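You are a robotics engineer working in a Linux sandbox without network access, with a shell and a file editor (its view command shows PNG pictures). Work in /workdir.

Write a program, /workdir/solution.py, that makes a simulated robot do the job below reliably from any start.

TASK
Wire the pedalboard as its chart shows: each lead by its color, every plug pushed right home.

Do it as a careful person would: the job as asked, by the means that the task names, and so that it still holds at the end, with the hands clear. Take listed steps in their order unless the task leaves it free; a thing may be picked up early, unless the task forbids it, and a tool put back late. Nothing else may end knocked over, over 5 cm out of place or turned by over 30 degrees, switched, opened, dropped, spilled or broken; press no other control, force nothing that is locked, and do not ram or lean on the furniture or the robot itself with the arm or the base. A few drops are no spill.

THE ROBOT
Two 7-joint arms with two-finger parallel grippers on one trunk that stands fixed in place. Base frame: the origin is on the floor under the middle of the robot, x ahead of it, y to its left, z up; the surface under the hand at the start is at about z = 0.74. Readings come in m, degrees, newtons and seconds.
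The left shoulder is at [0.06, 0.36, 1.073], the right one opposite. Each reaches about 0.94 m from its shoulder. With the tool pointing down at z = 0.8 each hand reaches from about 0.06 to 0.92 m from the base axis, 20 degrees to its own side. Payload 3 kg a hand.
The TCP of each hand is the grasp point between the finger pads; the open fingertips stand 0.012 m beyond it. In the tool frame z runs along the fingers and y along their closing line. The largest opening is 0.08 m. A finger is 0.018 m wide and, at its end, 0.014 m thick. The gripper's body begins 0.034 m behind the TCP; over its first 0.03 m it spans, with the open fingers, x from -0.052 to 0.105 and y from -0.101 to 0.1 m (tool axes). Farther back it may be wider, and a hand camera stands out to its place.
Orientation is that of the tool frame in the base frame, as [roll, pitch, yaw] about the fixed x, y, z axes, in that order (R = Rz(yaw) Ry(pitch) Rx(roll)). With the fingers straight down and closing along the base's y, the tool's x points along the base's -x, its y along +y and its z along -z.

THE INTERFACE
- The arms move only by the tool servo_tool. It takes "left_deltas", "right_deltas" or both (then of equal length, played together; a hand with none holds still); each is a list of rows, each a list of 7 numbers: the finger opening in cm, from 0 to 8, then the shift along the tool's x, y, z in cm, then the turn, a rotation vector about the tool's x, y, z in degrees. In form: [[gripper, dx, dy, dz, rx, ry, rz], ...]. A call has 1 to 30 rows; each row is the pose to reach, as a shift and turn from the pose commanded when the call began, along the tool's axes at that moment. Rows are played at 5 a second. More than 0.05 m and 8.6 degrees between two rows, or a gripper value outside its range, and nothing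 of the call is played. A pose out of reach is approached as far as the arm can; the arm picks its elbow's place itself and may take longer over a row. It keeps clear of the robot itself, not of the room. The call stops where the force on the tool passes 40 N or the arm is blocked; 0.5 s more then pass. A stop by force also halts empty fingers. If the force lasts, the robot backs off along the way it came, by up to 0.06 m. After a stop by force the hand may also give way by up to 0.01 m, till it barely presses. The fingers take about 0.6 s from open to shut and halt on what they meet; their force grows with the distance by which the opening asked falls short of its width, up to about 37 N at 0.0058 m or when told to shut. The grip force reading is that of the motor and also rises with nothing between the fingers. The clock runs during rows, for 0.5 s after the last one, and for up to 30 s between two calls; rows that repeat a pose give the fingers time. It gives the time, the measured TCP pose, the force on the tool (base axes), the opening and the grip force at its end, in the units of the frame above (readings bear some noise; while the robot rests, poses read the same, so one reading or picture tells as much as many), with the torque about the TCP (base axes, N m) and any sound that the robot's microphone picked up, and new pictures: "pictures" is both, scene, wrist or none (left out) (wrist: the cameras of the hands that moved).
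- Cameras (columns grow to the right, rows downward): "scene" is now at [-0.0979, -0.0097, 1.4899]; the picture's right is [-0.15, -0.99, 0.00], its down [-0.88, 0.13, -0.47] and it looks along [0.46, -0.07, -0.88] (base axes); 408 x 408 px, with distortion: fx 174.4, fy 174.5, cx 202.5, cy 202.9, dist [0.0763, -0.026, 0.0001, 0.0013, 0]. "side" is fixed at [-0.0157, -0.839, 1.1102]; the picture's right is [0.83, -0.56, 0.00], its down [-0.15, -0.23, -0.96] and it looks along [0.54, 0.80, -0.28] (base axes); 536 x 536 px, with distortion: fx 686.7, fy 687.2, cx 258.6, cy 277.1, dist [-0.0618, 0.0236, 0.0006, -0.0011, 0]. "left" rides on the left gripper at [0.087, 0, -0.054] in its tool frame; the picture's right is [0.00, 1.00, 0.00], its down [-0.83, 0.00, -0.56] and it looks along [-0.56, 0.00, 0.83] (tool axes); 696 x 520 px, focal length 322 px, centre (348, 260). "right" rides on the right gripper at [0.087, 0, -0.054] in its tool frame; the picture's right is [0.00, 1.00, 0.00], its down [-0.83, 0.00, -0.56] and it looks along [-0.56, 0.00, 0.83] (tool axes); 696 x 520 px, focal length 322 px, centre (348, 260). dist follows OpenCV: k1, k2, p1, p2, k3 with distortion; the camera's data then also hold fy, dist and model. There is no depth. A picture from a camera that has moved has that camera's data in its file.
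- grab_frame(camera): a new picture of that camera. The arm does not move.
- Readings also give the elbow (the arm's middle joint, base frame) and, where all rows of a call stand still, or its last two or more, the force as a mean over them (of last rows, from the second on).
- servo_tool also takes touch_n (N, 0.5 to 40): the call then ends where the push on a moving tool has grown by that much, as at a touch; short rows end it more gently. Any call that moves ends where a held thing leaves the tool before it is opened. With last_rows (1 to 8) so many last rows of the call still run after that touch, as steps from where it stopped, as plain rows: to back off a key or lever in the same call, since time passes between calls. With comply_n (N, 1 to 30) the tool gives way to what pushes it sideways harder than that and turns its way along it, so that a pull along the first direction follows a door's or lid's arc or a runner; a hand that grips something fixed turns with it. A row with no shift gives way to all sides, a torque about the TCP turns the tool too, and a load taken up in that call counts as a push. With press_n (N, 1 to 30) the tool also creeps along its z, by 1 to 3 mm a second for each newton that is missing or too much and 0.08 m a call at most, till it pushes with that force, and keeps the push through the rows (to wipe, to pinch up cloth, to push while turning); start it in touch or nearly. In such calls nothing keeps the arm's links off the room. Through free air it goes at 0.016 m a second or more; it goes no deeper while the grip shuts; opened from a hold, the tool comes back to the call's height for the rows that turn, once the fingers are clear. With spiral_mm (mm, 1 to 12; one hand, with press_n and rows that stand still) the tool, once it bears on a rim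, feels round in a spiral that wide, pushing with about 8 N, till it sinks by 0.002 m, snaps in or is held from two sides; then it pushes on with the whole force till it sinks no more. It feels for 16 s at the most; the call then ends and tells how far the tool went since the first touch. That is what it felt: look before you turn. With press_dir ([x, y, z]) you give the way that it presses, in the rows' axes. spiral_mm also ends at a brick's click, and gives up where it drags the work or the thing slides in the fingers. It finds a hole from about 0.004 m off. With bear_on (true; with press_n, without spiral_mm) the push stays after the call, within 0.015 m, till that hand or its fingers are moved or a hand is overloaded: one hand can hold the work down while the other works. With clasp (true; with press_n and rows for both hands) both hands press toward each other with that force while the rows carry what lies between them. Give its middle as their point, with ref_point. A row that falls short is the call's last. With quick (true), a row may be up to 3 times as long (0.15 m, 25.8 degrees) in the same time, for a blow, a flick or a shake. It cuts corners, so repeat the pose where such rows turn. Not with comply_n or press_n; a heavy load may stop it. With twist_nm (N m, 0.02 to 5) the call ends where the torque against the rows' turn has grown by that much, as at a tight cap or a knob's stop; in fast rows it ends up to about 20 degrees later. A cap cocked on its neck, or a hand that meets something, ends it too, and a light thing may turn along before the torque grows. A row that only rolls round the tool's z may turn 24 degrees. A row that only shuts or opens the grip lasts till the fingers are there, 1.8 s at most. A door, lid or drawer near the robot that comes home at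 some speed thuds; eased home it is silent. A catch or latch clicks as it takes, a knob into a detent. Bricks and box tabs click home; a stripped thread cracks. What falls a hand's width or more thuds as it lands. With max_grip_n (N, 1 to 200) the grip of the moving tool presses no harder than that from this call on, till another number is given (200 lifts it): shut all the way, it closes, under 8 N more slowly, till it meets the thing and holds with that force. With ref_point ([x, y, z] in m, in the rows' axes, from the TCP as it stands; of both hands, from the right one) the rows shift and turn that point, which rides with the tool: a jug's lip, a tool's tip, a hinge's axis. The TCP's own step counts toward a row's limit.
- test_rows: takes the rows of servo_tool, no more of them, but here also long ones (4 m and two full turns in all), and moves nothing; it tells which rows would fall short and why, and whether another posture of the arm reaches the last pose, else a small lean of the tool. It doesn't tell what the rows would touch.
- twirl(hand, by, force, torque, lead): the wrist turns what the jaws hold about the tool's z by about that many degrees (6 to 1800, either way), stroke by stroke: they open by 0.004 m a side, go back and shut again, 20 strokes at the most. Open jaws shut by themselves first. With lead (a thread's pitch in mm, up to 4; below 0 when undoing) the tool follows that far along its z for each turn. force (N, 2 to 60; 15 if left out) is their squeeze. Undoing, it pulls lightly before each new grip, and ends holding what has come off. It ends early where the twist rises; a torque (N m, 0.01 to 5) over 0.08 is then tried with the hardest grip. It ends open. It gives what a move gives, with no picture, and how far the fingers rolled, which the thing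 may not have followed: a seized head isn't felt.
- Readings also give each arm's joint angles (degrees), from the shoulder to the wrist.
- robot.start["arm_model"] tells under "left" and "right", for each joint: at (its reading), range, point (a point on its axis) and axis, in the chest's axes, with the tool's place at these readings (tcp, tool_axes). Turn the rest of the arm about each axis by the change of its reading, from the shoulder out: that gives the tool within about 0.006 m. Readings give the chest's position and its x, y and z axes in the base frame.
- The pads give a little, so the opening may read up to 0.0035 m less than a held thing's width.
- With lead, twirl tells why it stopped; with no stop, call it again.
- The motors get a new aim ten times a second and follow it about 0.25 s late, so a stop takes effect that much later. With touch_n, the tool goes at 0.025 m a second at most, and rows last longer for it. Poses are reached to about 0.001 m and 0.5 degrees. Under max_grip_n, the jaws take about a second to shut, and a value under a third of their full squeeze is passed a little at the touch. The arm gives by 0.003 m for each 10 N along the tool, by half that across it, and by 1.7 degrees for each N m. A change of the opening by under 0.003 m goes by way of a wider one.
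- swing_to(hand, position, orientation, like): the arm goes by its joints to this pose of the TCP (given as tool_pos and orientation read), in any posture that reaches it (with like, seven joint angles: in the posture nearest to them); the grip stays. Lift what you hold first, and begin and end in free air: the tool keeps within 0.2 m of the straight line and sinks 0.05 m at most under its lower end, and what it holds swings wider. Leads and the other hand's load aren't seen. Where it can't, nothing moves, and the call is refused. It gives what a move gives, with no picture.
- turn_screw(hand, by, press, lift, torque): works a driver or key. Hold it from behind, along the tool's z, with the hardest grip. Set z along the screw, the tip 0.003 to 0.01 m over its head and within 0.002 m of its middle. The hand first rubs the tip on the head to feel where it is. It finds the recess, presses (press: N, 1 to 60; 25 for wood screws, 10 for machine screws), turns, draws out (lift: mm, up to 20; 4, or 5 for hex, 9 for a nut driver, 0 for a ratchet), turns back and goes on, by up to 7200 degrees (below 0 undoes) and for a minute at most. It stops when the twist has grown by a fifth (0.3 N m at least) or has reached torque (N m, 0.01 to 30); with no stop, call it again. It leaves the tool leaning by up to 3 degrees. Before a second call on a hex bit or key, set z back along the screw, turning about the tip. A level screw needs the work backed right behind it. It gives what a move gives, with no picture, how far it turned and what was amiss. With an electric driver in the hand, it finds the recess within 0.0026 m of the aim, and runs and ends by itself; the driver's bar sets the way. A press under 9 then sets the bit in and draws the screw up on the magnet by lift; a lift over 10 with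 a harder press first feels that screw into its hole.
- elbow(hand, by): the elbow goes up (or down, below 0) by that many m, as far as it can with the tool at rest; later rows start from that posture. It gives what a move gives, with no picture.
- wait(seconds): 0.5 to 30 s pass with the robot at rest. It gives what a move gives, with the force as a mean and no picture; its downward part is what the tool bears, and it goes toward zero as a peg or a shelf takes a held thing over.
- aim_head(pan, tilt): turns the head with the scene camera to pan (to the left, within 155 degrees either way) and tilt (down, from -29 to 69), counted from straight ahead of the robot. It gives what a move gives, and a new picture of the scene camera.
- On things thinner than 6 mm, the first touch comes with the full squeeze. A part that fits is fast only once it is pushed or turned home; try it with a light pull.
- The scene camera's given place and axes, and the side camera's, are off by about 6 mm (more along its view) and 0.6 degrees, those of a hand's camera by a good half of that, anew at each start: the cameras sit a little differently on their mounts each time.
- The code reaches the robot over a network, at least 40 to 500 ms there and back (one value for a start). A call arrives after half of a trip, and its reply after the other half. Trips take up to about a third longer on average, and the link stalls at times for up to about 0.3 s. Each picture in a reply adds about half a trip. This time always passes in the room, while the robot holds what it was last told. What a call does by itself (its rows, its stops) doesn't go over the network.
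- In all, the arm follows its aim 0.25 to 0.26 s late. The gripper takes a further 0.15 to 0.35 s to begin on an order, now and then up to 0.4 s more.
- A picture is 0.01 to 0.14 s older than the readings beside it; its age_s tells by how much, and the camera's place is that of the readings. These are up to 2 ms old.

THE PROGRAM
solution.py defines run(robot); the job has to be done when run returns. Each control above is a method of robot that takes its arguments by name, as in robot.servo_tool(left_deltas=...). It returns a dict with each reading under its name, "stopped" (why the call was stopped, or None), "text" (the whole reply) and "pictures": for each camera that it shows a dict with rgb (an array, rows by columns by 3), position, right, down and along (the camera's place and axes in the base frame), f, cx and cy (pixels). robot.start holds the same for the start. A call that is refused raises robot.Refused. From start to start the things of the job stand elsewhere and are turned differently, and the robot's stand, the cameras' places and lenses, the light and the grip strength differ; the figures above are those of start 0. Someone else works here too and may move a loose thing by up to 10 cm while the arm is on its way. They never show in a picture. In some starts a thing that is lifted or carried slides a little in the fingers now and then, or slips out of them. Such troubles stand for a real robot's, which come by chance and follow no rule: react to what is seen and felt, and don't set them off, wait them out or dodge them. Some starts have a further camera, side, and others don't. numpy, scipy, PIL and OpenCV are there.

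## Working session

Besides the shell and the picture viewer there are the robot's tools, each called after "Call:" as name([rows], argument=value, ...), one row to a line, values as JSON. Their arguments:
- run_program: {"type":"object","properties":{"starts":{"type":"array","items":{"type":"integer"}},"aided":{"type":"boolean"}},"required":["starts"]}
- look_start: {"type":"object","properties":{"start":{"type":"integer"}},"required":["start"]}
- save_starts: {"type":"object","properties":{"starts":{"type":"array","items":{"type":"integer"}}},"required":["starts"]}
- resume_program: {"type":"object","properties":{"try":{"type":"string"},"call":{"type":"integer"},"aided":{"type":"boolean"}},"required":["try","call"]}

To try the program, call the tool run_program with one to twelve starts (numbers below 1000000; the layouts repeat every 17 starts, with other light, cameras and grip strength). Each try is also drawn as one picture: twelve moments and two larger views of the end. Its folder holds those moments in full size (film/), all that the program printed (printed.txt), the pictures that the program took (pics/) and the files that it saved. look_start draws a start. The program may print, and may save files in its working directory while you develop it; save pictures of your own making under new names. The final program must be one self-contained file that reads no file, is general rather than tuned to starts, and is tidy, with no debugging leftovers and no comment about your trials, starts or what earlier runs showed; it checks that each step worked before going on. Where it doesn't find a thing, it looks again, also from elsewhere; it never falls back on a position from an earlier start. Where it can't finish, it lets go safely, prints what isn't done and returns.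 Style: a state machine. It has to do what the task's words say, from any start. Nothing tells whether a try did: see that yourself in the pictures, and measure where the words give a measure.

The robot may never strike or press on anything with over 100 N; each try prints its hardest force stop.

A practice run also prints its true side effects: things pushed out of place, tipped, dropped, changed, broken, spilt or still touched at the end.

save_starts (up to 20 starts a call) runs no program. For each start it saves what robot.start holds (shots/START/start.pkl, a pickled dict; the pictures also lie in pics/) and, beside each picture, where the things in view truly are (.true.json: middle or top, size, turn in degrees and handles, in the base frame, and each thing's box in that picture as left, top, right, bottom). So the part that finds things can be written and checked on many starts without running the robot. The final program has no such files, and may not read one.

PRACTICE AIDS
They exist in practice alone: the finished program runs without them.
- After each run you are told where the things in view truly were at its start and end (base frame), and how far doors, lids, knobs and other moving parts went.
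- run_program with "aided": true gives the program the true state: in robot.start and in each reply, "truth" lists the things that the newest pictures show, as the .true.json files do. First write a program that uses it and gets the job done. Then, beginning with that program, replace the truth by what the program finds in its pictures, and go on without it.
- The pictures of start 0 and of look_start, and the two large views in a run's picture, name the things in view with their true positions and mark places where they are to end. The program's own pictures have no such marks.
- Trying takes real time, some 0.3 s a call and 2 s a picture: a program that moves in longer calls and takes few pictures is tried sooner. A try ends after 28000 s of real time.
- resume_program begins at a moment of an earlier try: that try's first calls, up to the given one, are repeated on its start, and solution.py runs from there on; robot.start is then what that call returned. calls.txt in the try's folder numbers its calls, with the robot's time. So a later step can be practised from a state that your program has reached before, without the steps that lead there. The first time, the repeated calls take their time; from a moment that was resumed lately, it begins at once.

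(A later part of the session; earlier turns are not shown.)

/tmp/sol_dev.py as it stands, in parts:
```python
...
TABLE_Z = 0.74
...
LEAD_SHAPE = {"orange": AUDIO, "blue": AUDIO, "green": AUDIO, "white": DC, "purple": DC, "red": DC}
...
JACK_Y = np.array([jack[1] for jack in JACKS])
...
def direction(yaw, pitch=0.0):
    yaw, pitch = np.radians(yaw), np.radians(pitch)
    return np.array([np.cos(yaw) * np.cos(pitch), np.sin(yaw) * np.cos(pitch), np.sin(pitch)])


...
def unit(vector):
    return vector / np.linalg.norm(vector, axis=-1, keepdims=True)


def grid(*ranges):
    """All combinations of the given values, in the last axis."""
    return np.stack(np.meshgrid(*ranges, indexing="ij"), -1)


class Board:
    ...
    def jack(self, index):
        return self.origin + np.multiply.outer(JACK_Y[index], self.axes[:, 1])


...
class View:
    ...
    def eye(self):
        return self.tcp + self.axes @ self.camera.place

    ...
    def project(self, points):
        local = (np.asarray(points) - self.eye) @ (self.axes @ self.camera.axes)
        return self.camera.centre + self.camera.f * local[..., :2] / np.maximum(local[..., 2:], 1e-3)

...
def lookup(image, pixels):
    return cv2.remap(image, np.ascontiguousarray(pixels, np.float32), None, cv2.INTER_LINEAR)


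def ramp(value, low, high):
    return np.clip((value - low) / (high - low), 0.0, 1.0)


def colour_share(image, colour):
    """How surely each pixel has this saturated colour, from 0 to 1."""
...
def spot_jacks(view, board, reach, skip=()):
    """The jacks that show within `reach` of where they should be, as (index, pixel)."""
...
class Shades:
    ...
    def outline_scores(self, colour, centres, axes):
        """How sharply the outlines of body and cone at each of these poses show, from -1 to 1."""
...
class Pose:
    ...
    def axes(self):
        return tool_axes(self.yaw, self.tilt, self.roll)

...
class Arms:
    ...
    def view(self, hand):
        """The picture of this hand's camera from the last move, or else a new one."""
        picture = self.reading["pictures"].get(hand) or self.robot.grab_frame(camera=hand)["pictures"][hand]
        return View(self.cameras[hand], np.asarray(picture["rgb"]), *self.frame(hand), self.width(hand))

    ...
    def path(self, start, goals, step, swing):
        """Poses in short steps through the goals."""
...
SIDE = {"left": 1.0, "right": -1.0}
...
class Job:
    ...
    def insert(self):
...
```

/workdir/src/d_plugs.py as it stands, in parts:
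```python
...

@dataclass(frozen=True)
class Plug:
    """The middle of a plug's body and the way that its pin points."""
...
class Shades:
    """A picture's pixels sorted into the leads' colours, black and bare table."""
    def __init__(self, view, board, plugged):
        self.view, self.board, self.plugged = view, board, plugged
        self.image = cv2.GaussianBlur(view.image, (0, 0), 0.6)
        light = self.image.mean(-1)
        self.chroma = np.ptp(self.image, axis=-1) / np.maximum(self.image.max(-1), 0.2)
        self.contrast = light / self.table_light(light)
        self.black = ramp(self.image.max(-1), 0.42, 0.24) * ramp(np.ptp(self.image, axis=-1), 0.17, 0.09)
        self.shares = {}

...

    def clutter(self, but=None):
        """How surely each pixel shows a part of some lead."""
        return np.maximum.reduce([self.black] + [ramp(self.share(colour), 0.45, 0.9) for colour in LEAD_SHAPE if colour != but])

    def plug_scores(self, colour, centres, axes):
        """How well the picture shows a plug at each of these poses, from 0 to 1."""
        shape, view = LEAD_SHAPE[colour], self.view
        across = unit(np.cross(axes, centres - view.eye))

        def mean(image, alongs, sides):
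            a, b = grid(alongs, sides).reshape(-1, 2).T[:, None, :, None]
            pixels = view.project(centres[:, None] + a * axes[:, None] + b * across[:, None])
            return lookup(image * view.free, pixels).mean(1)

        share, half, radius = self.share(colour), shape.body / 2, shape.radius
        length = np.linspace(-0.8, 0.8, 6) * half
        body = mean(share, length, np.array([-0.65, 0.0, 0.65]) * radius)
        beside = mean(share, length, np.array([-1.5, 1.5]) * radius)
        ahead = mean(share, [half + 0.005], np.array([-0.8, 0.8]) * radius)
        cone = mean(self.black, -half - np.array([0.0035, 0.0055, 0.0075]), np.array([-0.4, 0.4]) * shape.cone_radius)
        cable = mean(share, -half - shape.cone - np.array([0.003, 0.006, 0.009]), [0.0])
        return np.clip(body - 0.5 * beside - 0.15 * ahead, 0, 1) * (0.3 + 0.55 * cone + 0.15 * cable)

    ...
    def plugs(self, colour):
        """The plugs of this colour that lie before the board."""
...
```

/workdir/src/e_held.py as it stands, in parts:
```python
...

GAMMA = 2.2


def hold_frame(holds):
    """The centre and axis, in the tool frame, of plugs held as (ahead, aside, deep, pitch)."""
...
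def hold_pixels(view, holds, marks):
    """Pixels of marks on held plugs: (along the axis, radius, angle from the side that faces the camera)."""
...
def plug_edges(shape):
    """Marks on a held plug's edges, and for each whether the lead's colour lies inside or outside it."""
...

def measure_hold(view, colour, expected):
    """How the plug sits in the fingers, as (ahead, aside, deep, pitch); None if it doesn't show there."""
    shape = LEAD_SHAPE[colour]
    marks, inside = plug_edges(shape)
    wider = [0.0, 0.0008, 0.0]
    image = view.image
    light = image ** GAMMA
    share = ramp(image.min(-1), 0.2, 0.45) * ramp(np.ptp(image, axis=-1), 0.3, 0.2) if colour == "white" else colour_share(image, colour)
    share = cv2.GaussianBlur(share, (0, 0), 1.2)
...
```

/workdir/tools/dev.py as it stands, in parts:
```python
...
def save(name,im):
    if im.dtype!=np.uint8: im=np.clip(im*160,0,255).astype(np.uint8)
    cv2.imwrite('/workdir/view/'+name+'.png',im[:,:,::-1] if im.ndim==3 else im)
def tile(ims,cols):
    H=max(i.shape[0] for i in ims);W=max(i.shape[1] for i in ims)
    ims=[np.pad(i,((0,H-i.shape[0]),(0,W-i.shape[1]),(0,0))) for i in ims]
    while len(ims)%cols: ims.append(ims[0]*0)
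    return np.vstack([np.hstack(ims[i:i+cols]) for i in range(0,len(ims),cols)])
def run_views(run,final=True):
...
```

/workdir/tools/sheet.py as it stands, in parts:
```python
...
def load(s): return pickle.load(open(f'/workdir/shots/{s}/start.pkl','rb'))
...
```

```bash
cd /workdir
cp -r src /tmp/src_v1
python3 - <<'EOF'
p='/workdir/src/e_held.py'; s=open(p).read()
a=s.index('def measure_hold')
s=s[:a]+'''def rough_hold(view, colour, expected):
    """The hold, on a coarse grid, whose edges part the lead's colour from the rest best."""
    marks, inside = plug_edges(LEAD_SHAPE[colour])
    share = cv2.GaussianBlur(near_share(view.image, colour), (0, 0), 1.2)
    holds = grid(np.arange(-0.016, 0.0201, 0.001), [0.0], np.arange(-0.008, 0.0171, 0.001),
                 expected[3] + np.arange(-30.0, 31.0, 3.0)).reshape(-1, 4)
    inner, outer = (lookup(share, hold_pixels(view, holds, marks[inside != 0] + side * WIDER)) for side in (-1, 1))
    scores = ((inner - outer) * inside[inside != 0]).mean(1)
    return holds[(scores - 0.006 * np.linalg.norm((holds - expected) / HOLD_SPREAD, axis=1)).argmax()]


def measure_hold(view, colour, expected):
    """How the plug sits in the fingers, and the share of its edges that show where they then should."""
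    marks, _ = plug_edges(LEAD_SHAPE[colour])
    light = view.image ** GAMMA
    hold = rough_hold(view, colour, expected)
    for reach in (3.0, 2.0, 1.5, 1.5):
        pixels = hold_pixels(view, hold, marks)
        normals = unit(hold_pixels(view, hold, marks + WIDER) - pixels)
        offsets = np.arange(-reach, reach + 0.01, 0.1)
        outer, inner = (lookup(light, pixels[:, None] + (offsets + gap)[:, None] * normals[:, None]) for gap in (0.8, -0.8))
        peak = np.linalg.norm(outer - inner, axis=-1).argmax(1)
        step = np.linalg.norm(outer ** (1 / GAMMA) - inner ** (1 / GAMMA), axis=-1)[np.arange(len(peak)), peak]
        weights = ramp(step, 0.03, 0.15) * (peak > 0) * (peak < len(offsets) - 1)
        edges = pixels + offsets[peak, None] * normals

        def misses(x):
            off = ((hold_pixels(view, expected + x * HOLD_SPREAD, marks) - edges) * normals).sum(1)
            return np.r_[weights * off / 0.3, x]

        fit = least_squares(misses, (hold - expected) / HOLD_SPREAD, loss="soft_l1")
        hold = expected + fit.x * HOLD_SPREAD
    return hold, float((np.abs(fit.fun[:-4]) < 2.5 * weights).mean())


def near_share(image, colour):
    """Like colour_share, but also for white where it stands against the dark pads."""
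    if colour == "white":
        return ramp(image.min(-1), 0.2, 0.45) * ramp(np.ptp(image, axis=-1), 0.3, 0.2)
    return colour_share(image, colour)


def over_pads(view, but=None):
    """The share of the dark finger pads that cables hide, other than that of the colour `but`."""
    sides = view.opening / 2 + np.linspace(0.003, 0.007, 5)
    faces = [grid([0.009], np.r_[sides, -sides], np.linspace(-0.006, 0.004, 16))[0],
             grid(np.linspace(-0.007, 0.008, 16), np.r_[sides, -sides], [-0.008])[:, :, 0].swapaxes(0, 1)]
    image = lookup(view.image, view.project(view.tcp + np.hstack(faces) @ view.axes.T))
    shares = [ramp(image.min(-1), 0.45, 0.6) if colour == "white" else colour_share(image, colour)
              for colour in LEAD_SHAPE if colour != but]
    return float(np.maximum.reduce(shares).mean())
'''
s=s.replace("GAMMA = 2.2\n","GAMMA = 2.2\nHOLD_SPREAD = np.array([0.002, 0.0005, 0.0015, 3.0])\nWIDER = np.array([0.0, 0.0008, 0.0])\n")
open(p,'w').write(s)

p='/workdir/src/d_plugs.py'; s=open(p).read()
old=s[s.index('    def clutter(self'):s.index('    def plug_scores')]
new='''    def cable(self, colour):
        """How surely each pixel shows a cable of this colour. A white one shows as a thin light line."""
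        if colour not in self.cables:
            share = ramp(self.share(colour), 0.3, 0.8)
            if colour == "white":
                size = 2 * int(np.clip(1.3 / (self.view.eye[2] - TABLE_Z), 3, 12)) + 1
                disc = cv2.getStructuringElement(cv2.MORPH_ELLIPSE, (size, size))
                line = cv2.morphologyEx(self.contrast, cv2.MORPH_TOPHAT, disc)
                share = ramp(line, 0.08, 0.18) * ramp(self.chroma, 0.25, 0.15) * ramp(self.contrast, 0.8, 0.98)
            self.cables[colour] = (share * self.view.free).astype(np.float32)
        return self.cables[colour]

    def trace(self, colour, start, yaw, length):
        """Follows a cable over the table from `start`, in steps of TRACE_STEP, for as long as it shows."""
        ridge = cv2.GaussianBlur(self.cable(colour), (0, 0), 1.2)
        bends = np.arange(-40.0, 40.1, 4.0)
        points, unseen = [np.array([start[0], start[1], TABLE_Z + 0.004])], 0
        while len(points) * TRACE_STEP < length and unseen < 5:
            ways = direction(yaw + bends, 0 * bends).T
            ahead = points[-1] + np.array([0.8, 1.3, 1.8])[:, None] * TRACE_STEP * ways[:, None]
            scores = lookup(ridge, self.view.project(ahead)).mean(1) - 0.002 * np.abs(bends)
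            unseen = 0 if scores.max() > 0.25 else unseen + 1
            yaw += 0.0 if unseen else bends[scores.argmax()]
            points.append(points[-1] + TRACE_STEP * direction(yaw))
        return np.array(points[:len(points) - unseen])

'''
s=s.replace(old,new).replace("self.shares = {}","self.shares, self.cables = {}, {}").replace("@dataclass(frozen=True)\nclass Plug:","TRACE_STEP = 0.005\n\n\n@dataclass(frozen=True)\nclass Plug:")
open(p,'w').write(s)
EOF
cat > /tmp/z8.py <<'EOF'
import sys; sys.path.insert(0,'/workdir/tools')
from dev import *
ims=[]
for run,t,tag in (('011_start11',116,'approach'),('011_start11',378,'survey'),('011_start10',320,'survey'),('011_start10',130,'approach')):
    cams,V=run_views(run); v=min([v for v in V if v.tag==tag and v.tcp[2]>.86 and (tag!='survey' or v.hand=='right')],key=lambda v:abs(v.time-t))
    s=Shades(v,Board(*v.extra['board']),v.extra['plugged'])
    a=np.clip(255*(v.image/1.45)**.85,0,255).astype(np.uint8)
    b=(np.dstack([np.maximum.reduce([s.cable(c) for c in LEAD_SHAPE]),s.cable('white'),0*s.black])*255).astype(np.uint8)
    for c in LEAD_SHAPE:
        for p in s.plugs(c):
            for q in v.project(s.trace(c,p.root,p.yaw+180,0.4))[::2]: cv2.circle(a,(int(q[0]+.5),int(q[1]+.5)),1,(0,255,255),-1)
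    for im in (a,b): ims.append(np.ascontiguousarray(im[20:340,150:546][::-1,::-1] if tag!='survey' else im[40:360,300:696][::-1,::-1]))
save('a',tile(ims,4))
D=pickle.load(open('/tmp/held.pkl','rb'))
print(sorted([(round(over_pads(v,v.extra['colour']),2),v.run,round(v.time)) for v in D])[-12:])
for r in (0,3,4,7,10,11):
    cams,V=run_views('011_start%d'%r); print(sorted([(round(over_pads(v),2),round(v.time),v.tag) for v in V if v.opening>0.0135 and v.time>45])[-3:])
EOF
python3 /tmp/z8.py
```

```text
[(0.17, 0, 73), (0.17, 0, 168), (0.17, 0, 223), (0.17, 10, 292), (0.18, 0, 216), (0.18, 0, 221), (0.18, 0, 284), (0.18, 0, 330), (0.18, 7, 460), (0.19, 0, 120), (0.19, 7, 260), (0.3, 11, 404)]
[(0.25, 251, 'survey'), (0.31, 203, 'approach'), (0.31, 205, 'approach')]
[(0.18, 421, 'approach'), (0.19, 231, 'approach'), (0.19, 425, 'approach')]
[(0.28, 48, 'survey'), (0.28, 190, 'survey'), (0.28, 273, 'survey')]
[(0.24, 383, 'approach'), (0.33, 115, 'approach'), (0.33, 119, 'approach')]
[(0.24, 374, 'approach'), (0.29, 123, 'approach'), (0.29, 126, 'approach')]
[(0.28, 386, 'approach'), (0.28, 423, 'finish'), (0.4, 423, 'finish')]
```

View /workdir/view/a.png

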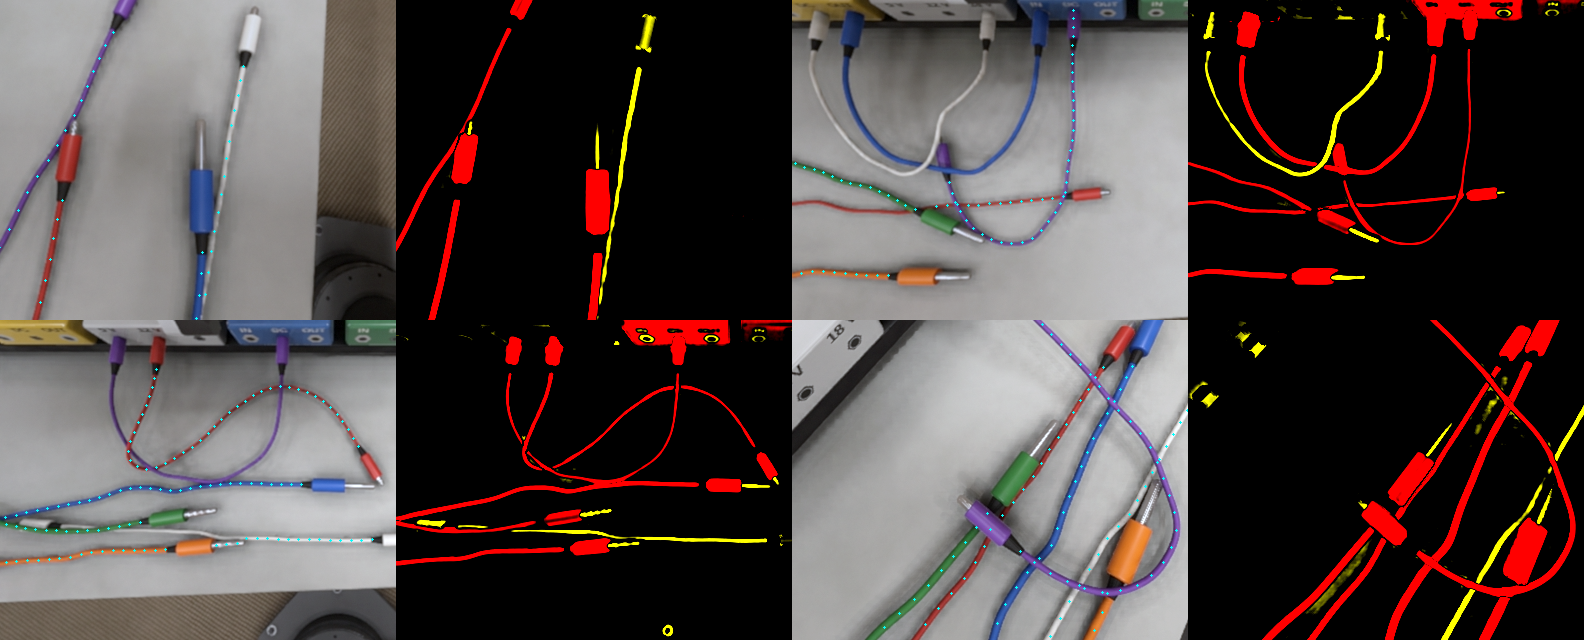

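```bash
cd /workdir && cat > /tmp/z9.py <<'EOF'
import sys; sys.path.insert(0,'/workdir/tools')
from dev import *
ims=[]
for run,t,tag in (('011_start11',404,'take'),('011_start11',408,'lay_down'),('011_start11',417,'lay_down'),('011_start11',423,'finish'),('011_start7',260,'carry'),('011_start7',115,'approach')):
    cams,V=run_views(run); v=min([v for v in V if v.tag==tag and (tag!='finish' or v.hand=='right')],key=lambda v:abs(v.time-t))
    a=np.clip(255*(v.image/1.45)**.85,0,255).astype(np.uint8)
    sides = v.opening / 2 + np.linspace(0.003, 0.007, 2)
    faces = [grid([0.009], np.r_[sides, -sides], np.linspace(-0.006, 0.004, 4))[0].reshape(-1,3), grid(np.linspace(-0.007, 0.008, 4), np.r_[sides, -sides], [-0.008]).reshape(-1,3)]
    a=cv2.resize(a,None,fx=1.5,fy=1.5,interpolation=cv2.INTER_CUBIC)
    for f,c in zip(faces,((0,255,255),(255,255,0))):
        for q in (v.project(v.tcp+f@v.axes.T)+.5)*1.5: cv2.circle(a,(int(q[0]),int(q[1])),1,c,-1)
    ims.append(np.ascontiguousarray(a[450:780,262:782][::-1,::-1]))
save('a',tile(ims,3))
EOF
python3 /tmp/z9.py
```

```text
(no output)
```

View /workdir/view/a.png

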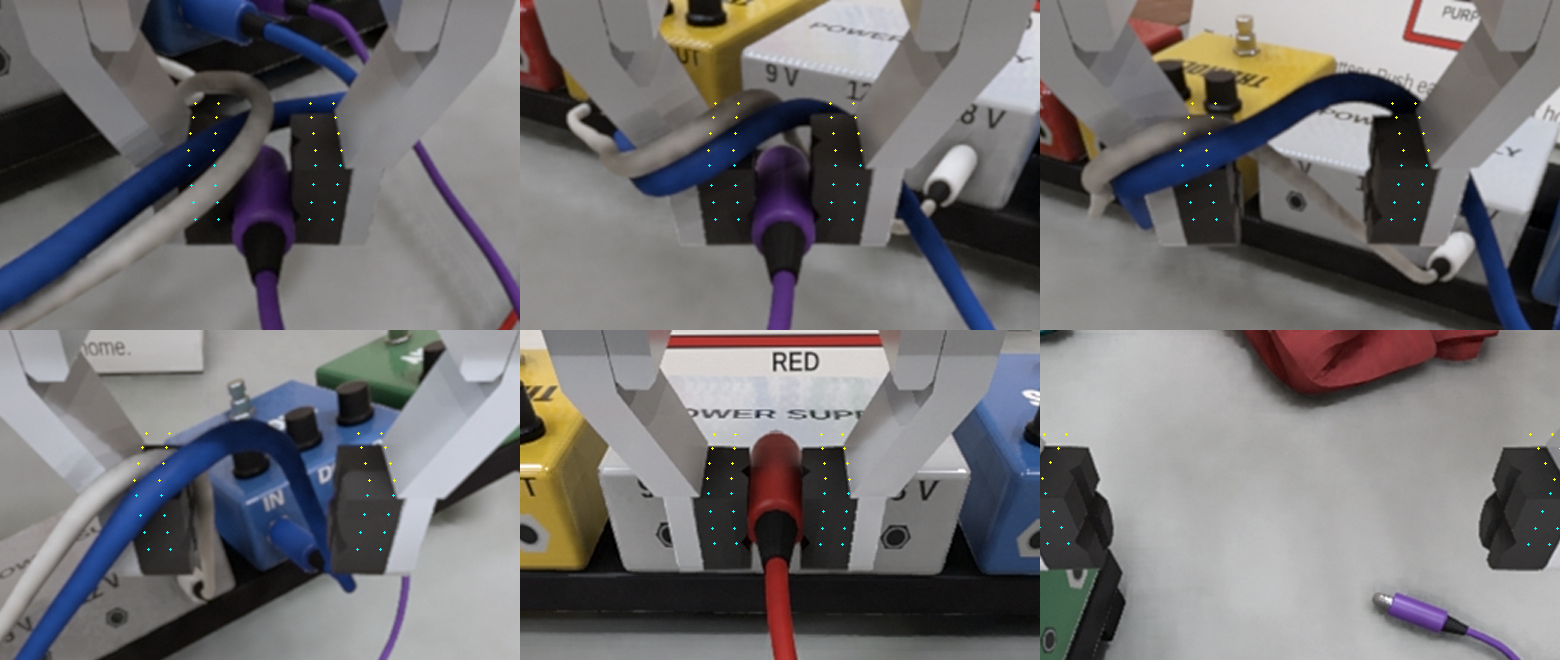

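```bash
cd /workdir && python3 - <<'EOF'
p='/workdir/src/e_held.py'; s=open(p).read()
a=s.index('def over_pads')
s=s[:a]+'''def over_pads(view, but=None):
    """How much of either dark finger pad is hidden by cables, other than that of the colour `but`."""
    outline = np.r_[grid(np.linspace(-0.001, 0.009, 12), [-0.0075])[:, 0], grid([0.009], np.linspace(-0.007, 0.003, 12))[:, 0]]
    hidden = []
    for side in (-1, 1):
        points = [[(x, side * (view.opening / 2 + y), z) for x, z in outline] for y in np.linspace(0.003, 0.006, 4)]
        image = lookup(view.image, view.project(view.tcp + np.array(points) @ view.axes.T))
        shares = [ramp(image.min(-1), 0.38, 0.5) if colour == "white" else colour_share(image, colour)
                  for colour in LEAD_SHAPE if colour != but]
        hidden.append(float(np.maximum.reduce(shares).mean()))
    return max(hidden)
'''
open(p,'w').write(s)
EOF
cat > /tmp/z10.py <<'EOF'
import sys; sys.path.insert(0,'/workdir/tools')
from dev import *
D=pickle.load(open('/tmp/held.pkl','rb'))
print(sorted([(round(over_pads(v,v.extra['colour']),2),v.run,round(v.time)) for v in D])[-8:])
for r in (0,3,4,7,10,11):
    cams,V=run_views('011_start%d'%r); print(sorted([(round(over_pads(v),2),round(v.time),v.tag) for v in V if v.opening>0.0135 and v.time>45])[-3:])
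    out=[]
    for v in V:
        if v.tag in('survey','finish'):
            b=Board(*v.extra['board']); pl=v.extra['plugged']; f=spot_jacks(v,b,0.004); s=Shades(v,b,pl); t=[]
            for j,c in pl.items():
                if np.sign(JACK_Y[j]+1e-4)!=SIDE[v.hand]: continue
                off=np.arange(-0.003,0.012,0.0005); cen=b.jack(j)-np.outer(LEAD_SHAPE[c].body/2+off,b.axes[:,0]); sc=s.outline_scores(c,cen,np.tile(b.axes[:,0],(len(off),1)))
                t.append('%s%d:%.1f/%.2f'%(c[0],j,off[sc.argmax()]*1000,sc.max()))
            out.append('%s%s%s %s'%(v.hand[0],len(f),[j for j,_ in f if j in pl] or '',' '.join(t)))
    print('   ',' | '.join(out))
EOF
python3 /tmp/z10.py
```

```text
[(0.0, 11, 346), (0.0, 11, 353), (0.0, 11, 355), (0.0, 11, 365), (0.04, 11, 210), (0.06, 11, 96), (0.77, 11, 408), (0.81, 11, 404)]
[(0.25, 251, 'survey'), (0.25, 305, 'survey'), (0.25, 375, 'approach')]
    l7  | r6  | l7  | r6  | l7  | r6  | l6 p5:0.0/0.66 | r6  | l6 p5:-0.5/0.68 | r5 p9:-0.5/0.73 | l6 p5:-0.5/0.57 | r5 p9:-0.5/0.70 | l6 p5:-0.5/0.58 | r4 p9:-1.5/0.68 r12:-2.5/0.59 | l6 p5:-0.5/0.64 | r3 p9:-1.0/0.68 r12:-3.0/0.59
[(0.03, 235, 'approach'), (0.04, 115, 'approach'), (0.39, 167, 'approach')]
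    l6  | r6  | l6  | r6  | l6  | r6  | l6  | r5 g10:-2.0/0.72 | l5  | r0 g10:-3.0/0.37 | l5  | r0 g10:-3.0/0.26 p9:-3.0/0.57 | l4  | r0 g10:-3.0/0.24 p9:-3.0/0.58 | l3  | r0 g10:-3.0/0.28 p9:-3.0/0.46 r12:-3.0/0.29
[(0.22, 273, 'survey'), (0.23, 282, 'approach'), (0.23, 286, 'approach')]
    l6  | r6  | l6  | r7  | l6  | r7  | l6  | r6 g10:-0.5/0.73 | l6  | r5 g10:-0.5/0.57 | l6  | r6 g10:-2.0/0.68 | l6  | r6 g10:-1.5/0.70 | l6  | r6 g10:-1.5/0.68
[(0.25, 370, 'survey'), (0.25, 433, 'survey'), (0.37, 383, 'approach')]
    l5  | r6  | l5  | r6  | l5  | r6  | l5  | r5 r12:-1.5/0.60 | l5  | r5 r12:-2.0/0.58 | l5 r6:-1.5/0.59 | r5 r12:-2.5/0.57 | l5 r6:-0.5/0.63 | r4 r12:-2.0/0.59 g10:-1.5/0.64 | l3 r6:-1.5/0.62 | r3 r12:-1.5/0.40 g10:-1.5/0.65 g11:-2.0/0.60
[(0.23, 374, 'approach'), (0.23, 378, 'approach'), (0.43, 274, 'approach')]
    l5  | r6  | l5  | r5 p9:-0.5/0.69 | l5  | r5 p9:-1.0/0.70 | l5  | r5 p9:-0.5/0.71 | l5 p5:-1.5/0.57 | r5 p9:-1.0/0.69 | l5 p5:-1.5/0.59 r6:-1.5/0.59 | r5 p9:-1.0/0.69 | l5 p5:-1.0/0.56 r6:-1.5/0.58 | r5 p9:-1.5/0.68 | l2 p5:-2.0/0.71 r6:-3.0/0.61 | r0 p9:-3.0/0.58 r12:-3.0/0.43
[(0.25, 423, 'finish'), (0.63, 417, 'lay_down'), (0.97, 423, 'finish')]
    l6  | r6  | l5 b4:-2.0/0.64 | r6  | l4 b4:-2.0/0.65 | r5 b8:-2.5/0.43 | l4 b4:-3.0/0.64 w3:-2.0/0.70 | r5 b8:-2.5/0.45 | l4 b4:-2.5/0.66 w3:-1.5/0.69 | r5 b8:-3.0/0.46 | l3 b4:-2.5/0.65 w3:-1.5/0.68 | r5 b8:-3.0/0.47 w7:-1.5/0.47 | l3 b4:-3.0/0.60 w3:-2.0/0.63 | r4 b8:-3.0/0.41 w7:-1.0/0.49 p9:-1.0/0.66 | l0 b4:2.5/0.00 w3:-3.0/0.00 | r0 b8:11.5/0.03 w7:-3.0/0.11 p9:7.5/0.09
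```

```bash
cd /workdir; ls -la . src tools runs; wc -l src/*; cat build.sh
```

```text
.:
total 120
drwxr-xr-x 10 agent agent  4096 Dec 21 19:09 .
drwxr-xr-x 22 root  root   4096 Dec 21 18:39 ..
drwxr-xr-x  2 agent agent  4096 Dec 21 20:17 __pycache__
-rwxr-xr-x  1 agent agent   331 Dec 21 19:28 build.sh
drwxr-xr-x  2 agent agent  4096 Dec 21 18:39 pics
drwxr-xr-x 35 agent agent  4096 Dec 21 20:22 runs
drwxr-xr-x 19 agent agent  4096 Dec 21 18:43 shots
-rw-r--r--  1 agent agent 71651 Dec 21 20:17 solution.py
drwxr-xr-x  2 agent agent  4096 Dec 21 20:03 src
drwxr-xr-x  3 agent agent  4096 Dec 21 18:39 start0
drwxr-xr-x  2 agent agent  4096 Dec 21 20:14 tools
drwxr-xr-x  2 agent agent  4096 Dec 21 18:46 view

runs:
total 140
drwxr-xr-x 35 agent agent 4096 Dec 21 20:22 .
drwxr-xr-x 10 agent agent 4096 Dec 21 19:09 ..
drwxr-xr-x  4 agent agent 4096 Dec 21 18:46 002_start0
drwxr-xr-x  4 agent agent 4096 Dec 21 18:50 003_start0
drwxr-xr-x  4 agent agent 4096 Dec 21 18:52 004_start0
drwxr-xr-x  4 agent agent 4096 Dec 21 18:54 005_start0
drwxr-xr-x  4 agent agent 4096 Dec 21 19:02 006_start0
drwxr-xr-x  4 agent agent 4096 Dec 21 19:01 006_start1
drwxr-xr-x  4 agent agent 4096 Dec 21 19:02 006_start10
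drwxr-xr-x  4 agent agent 4096 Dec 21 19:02 006_start11
drwxr-xr-x  4 agent agent 4096 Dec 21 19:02 006_start2
drwxr-xr-x  4 agent agent 4096 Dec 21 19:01 006_start3
drwxr-xr-x  4 agent agent 4096 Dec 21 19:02 006_start4
drwxr-xr-x  4 agent agent 4096 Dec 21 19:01 006_start5
drwxr-xr-x  4 agent agent 4096 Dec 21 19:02 006_start6
drwxr-xr-x  4 agent agent 4096 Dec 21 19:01 006_start7
drwxr-xr-x  4 agent agent 4096 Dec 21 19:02 006_start8
drwxr-xr-x  4 agent agent 4096 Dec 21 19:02 006_start9
drwxr-xr-x  4 agent agent 4096 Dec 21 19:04 007_start0
drwxr-xr-x  4 agent agent 4096 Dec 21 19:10 008_start0
drwxr-xr-x  4 agent agent 4096 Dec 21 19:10 008_start16
drwxr-xr-x  4 agent agent 4096 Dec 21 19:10 008_start7
drwxr-xr-x  4 agent agent 4096 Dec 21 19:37 009_start0
drwxr-xr-x  4 agent agent 4096 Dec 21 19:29 009_start11
drwxr-xr-x  4 agent agent 4096 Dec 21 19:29 009_start4
drwxr-xr-x  4 agent agent 4096 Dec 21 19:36 009_start7
drwxr-xr-x  4 agent agent 4096 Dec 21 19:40 010_start4
drwxr-xr-x  4 agent agent 4096 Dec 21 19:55 011_start0
drwxr-xr-x  4 agent agent 4096 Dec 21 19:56 011_start10
drwxr-xr-x  4 agent agent 4096 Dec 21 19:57 011_start11
drwxr-xr-x  4 agent agent 4096 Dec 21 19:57 011_start3
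drwxr-xr-x  4 agent agent 4096 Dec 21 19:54 011_start4
drwxr-xr-x  4 agent agent 4096 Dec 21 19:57 011_start7
drwxr-xr-x  4 agent agent 4096 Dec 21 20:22 012_start11
drwxr-xr-x  4 agent agent 4096 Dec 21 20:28 013_start11

src:
total 92
drwxr-xr-x  2 agent agent  4096 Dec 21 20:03 .
drwxr-xr-x 10 agent agent  4096 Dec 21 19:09 ..
-rw-r--r--  1 agent agent  7983 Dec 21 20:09 a_head.py
-rw-r--r--  1 agent agent  5821 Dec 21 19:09 b_board.py
-rw-r--r--  1 agent agent  2453 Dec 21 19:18 c_chart.py
-rw-r--r--  1 agent agent 11209 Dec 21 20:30 d_plugs.py
-rw-r--r--  1 agent agent  4981 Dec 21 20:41 e_held.py
-rw-r--r--  1 agent agent  8926 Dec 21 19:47 m_arms.py
-rw-r--r--  1 agent agent  5952 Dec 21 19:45 n_grasps.py
-rw-r--r--  1 agent agent 19870 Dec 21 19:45 p_job.py
-rw-r--r--  1 agent agent  2918 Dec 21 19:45 z_tail.py

tools:
total 48
drwxr-xr-x  2 agent agent 4096 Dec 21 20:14 .
drwxr-xr-x 10 agent agent 4096 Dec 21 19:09 ..
-rw-r--r--  1 agent agent 2265 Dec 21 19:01 base.py
-rw-r--r--  1 agent agent 2962 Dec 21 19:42 dev.py
-rw-r--r--  1 agent agent  747 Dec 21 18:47 geo.py
-rw-r--r--  1 agent agent 1299 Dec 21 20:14 maps.py
-rw-r--r--  1 agent agent  724 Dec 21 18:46 mont.py
-rw-r--r--  1 agent agent  686 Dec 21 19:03 ortho.py
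-rw-r--r--  1 agent agent 1159 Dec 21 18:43 sheet.py
-rw-r--r--  1 agent agent 1590 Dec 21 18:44 sheet2.py
-rw-r--r--  1 agent agent  917 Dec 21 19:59 show.py
-rw-r--r--  1 agent agent  718 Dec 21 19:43 state.py
  197 src/a_head.py
  122 src/b_board.py
   42 src/c_chart.py
  206 src/d_plugs.py
   92 src/e_held.py
  196 src/m_arms.py
  113 src/n_grasps.py
  386 src/p_job.py
   53 src/z_tail.py
 1407 total
#!/bin/bash
# build.sh [extra.py] : dev build with logging tail;  build.sh final : clean build (drops lines marked #DEV)
cd /workdir
if [ "$1" = final ]; then cat src/[a-y]_*.py | grep -v '#DEV$' > solution.py; else cat src/[a-y]_*.py src/z_tail.py $1 > solution.py; fi
python3 -m py_compile solution.py && wc -l solution.py; date
```

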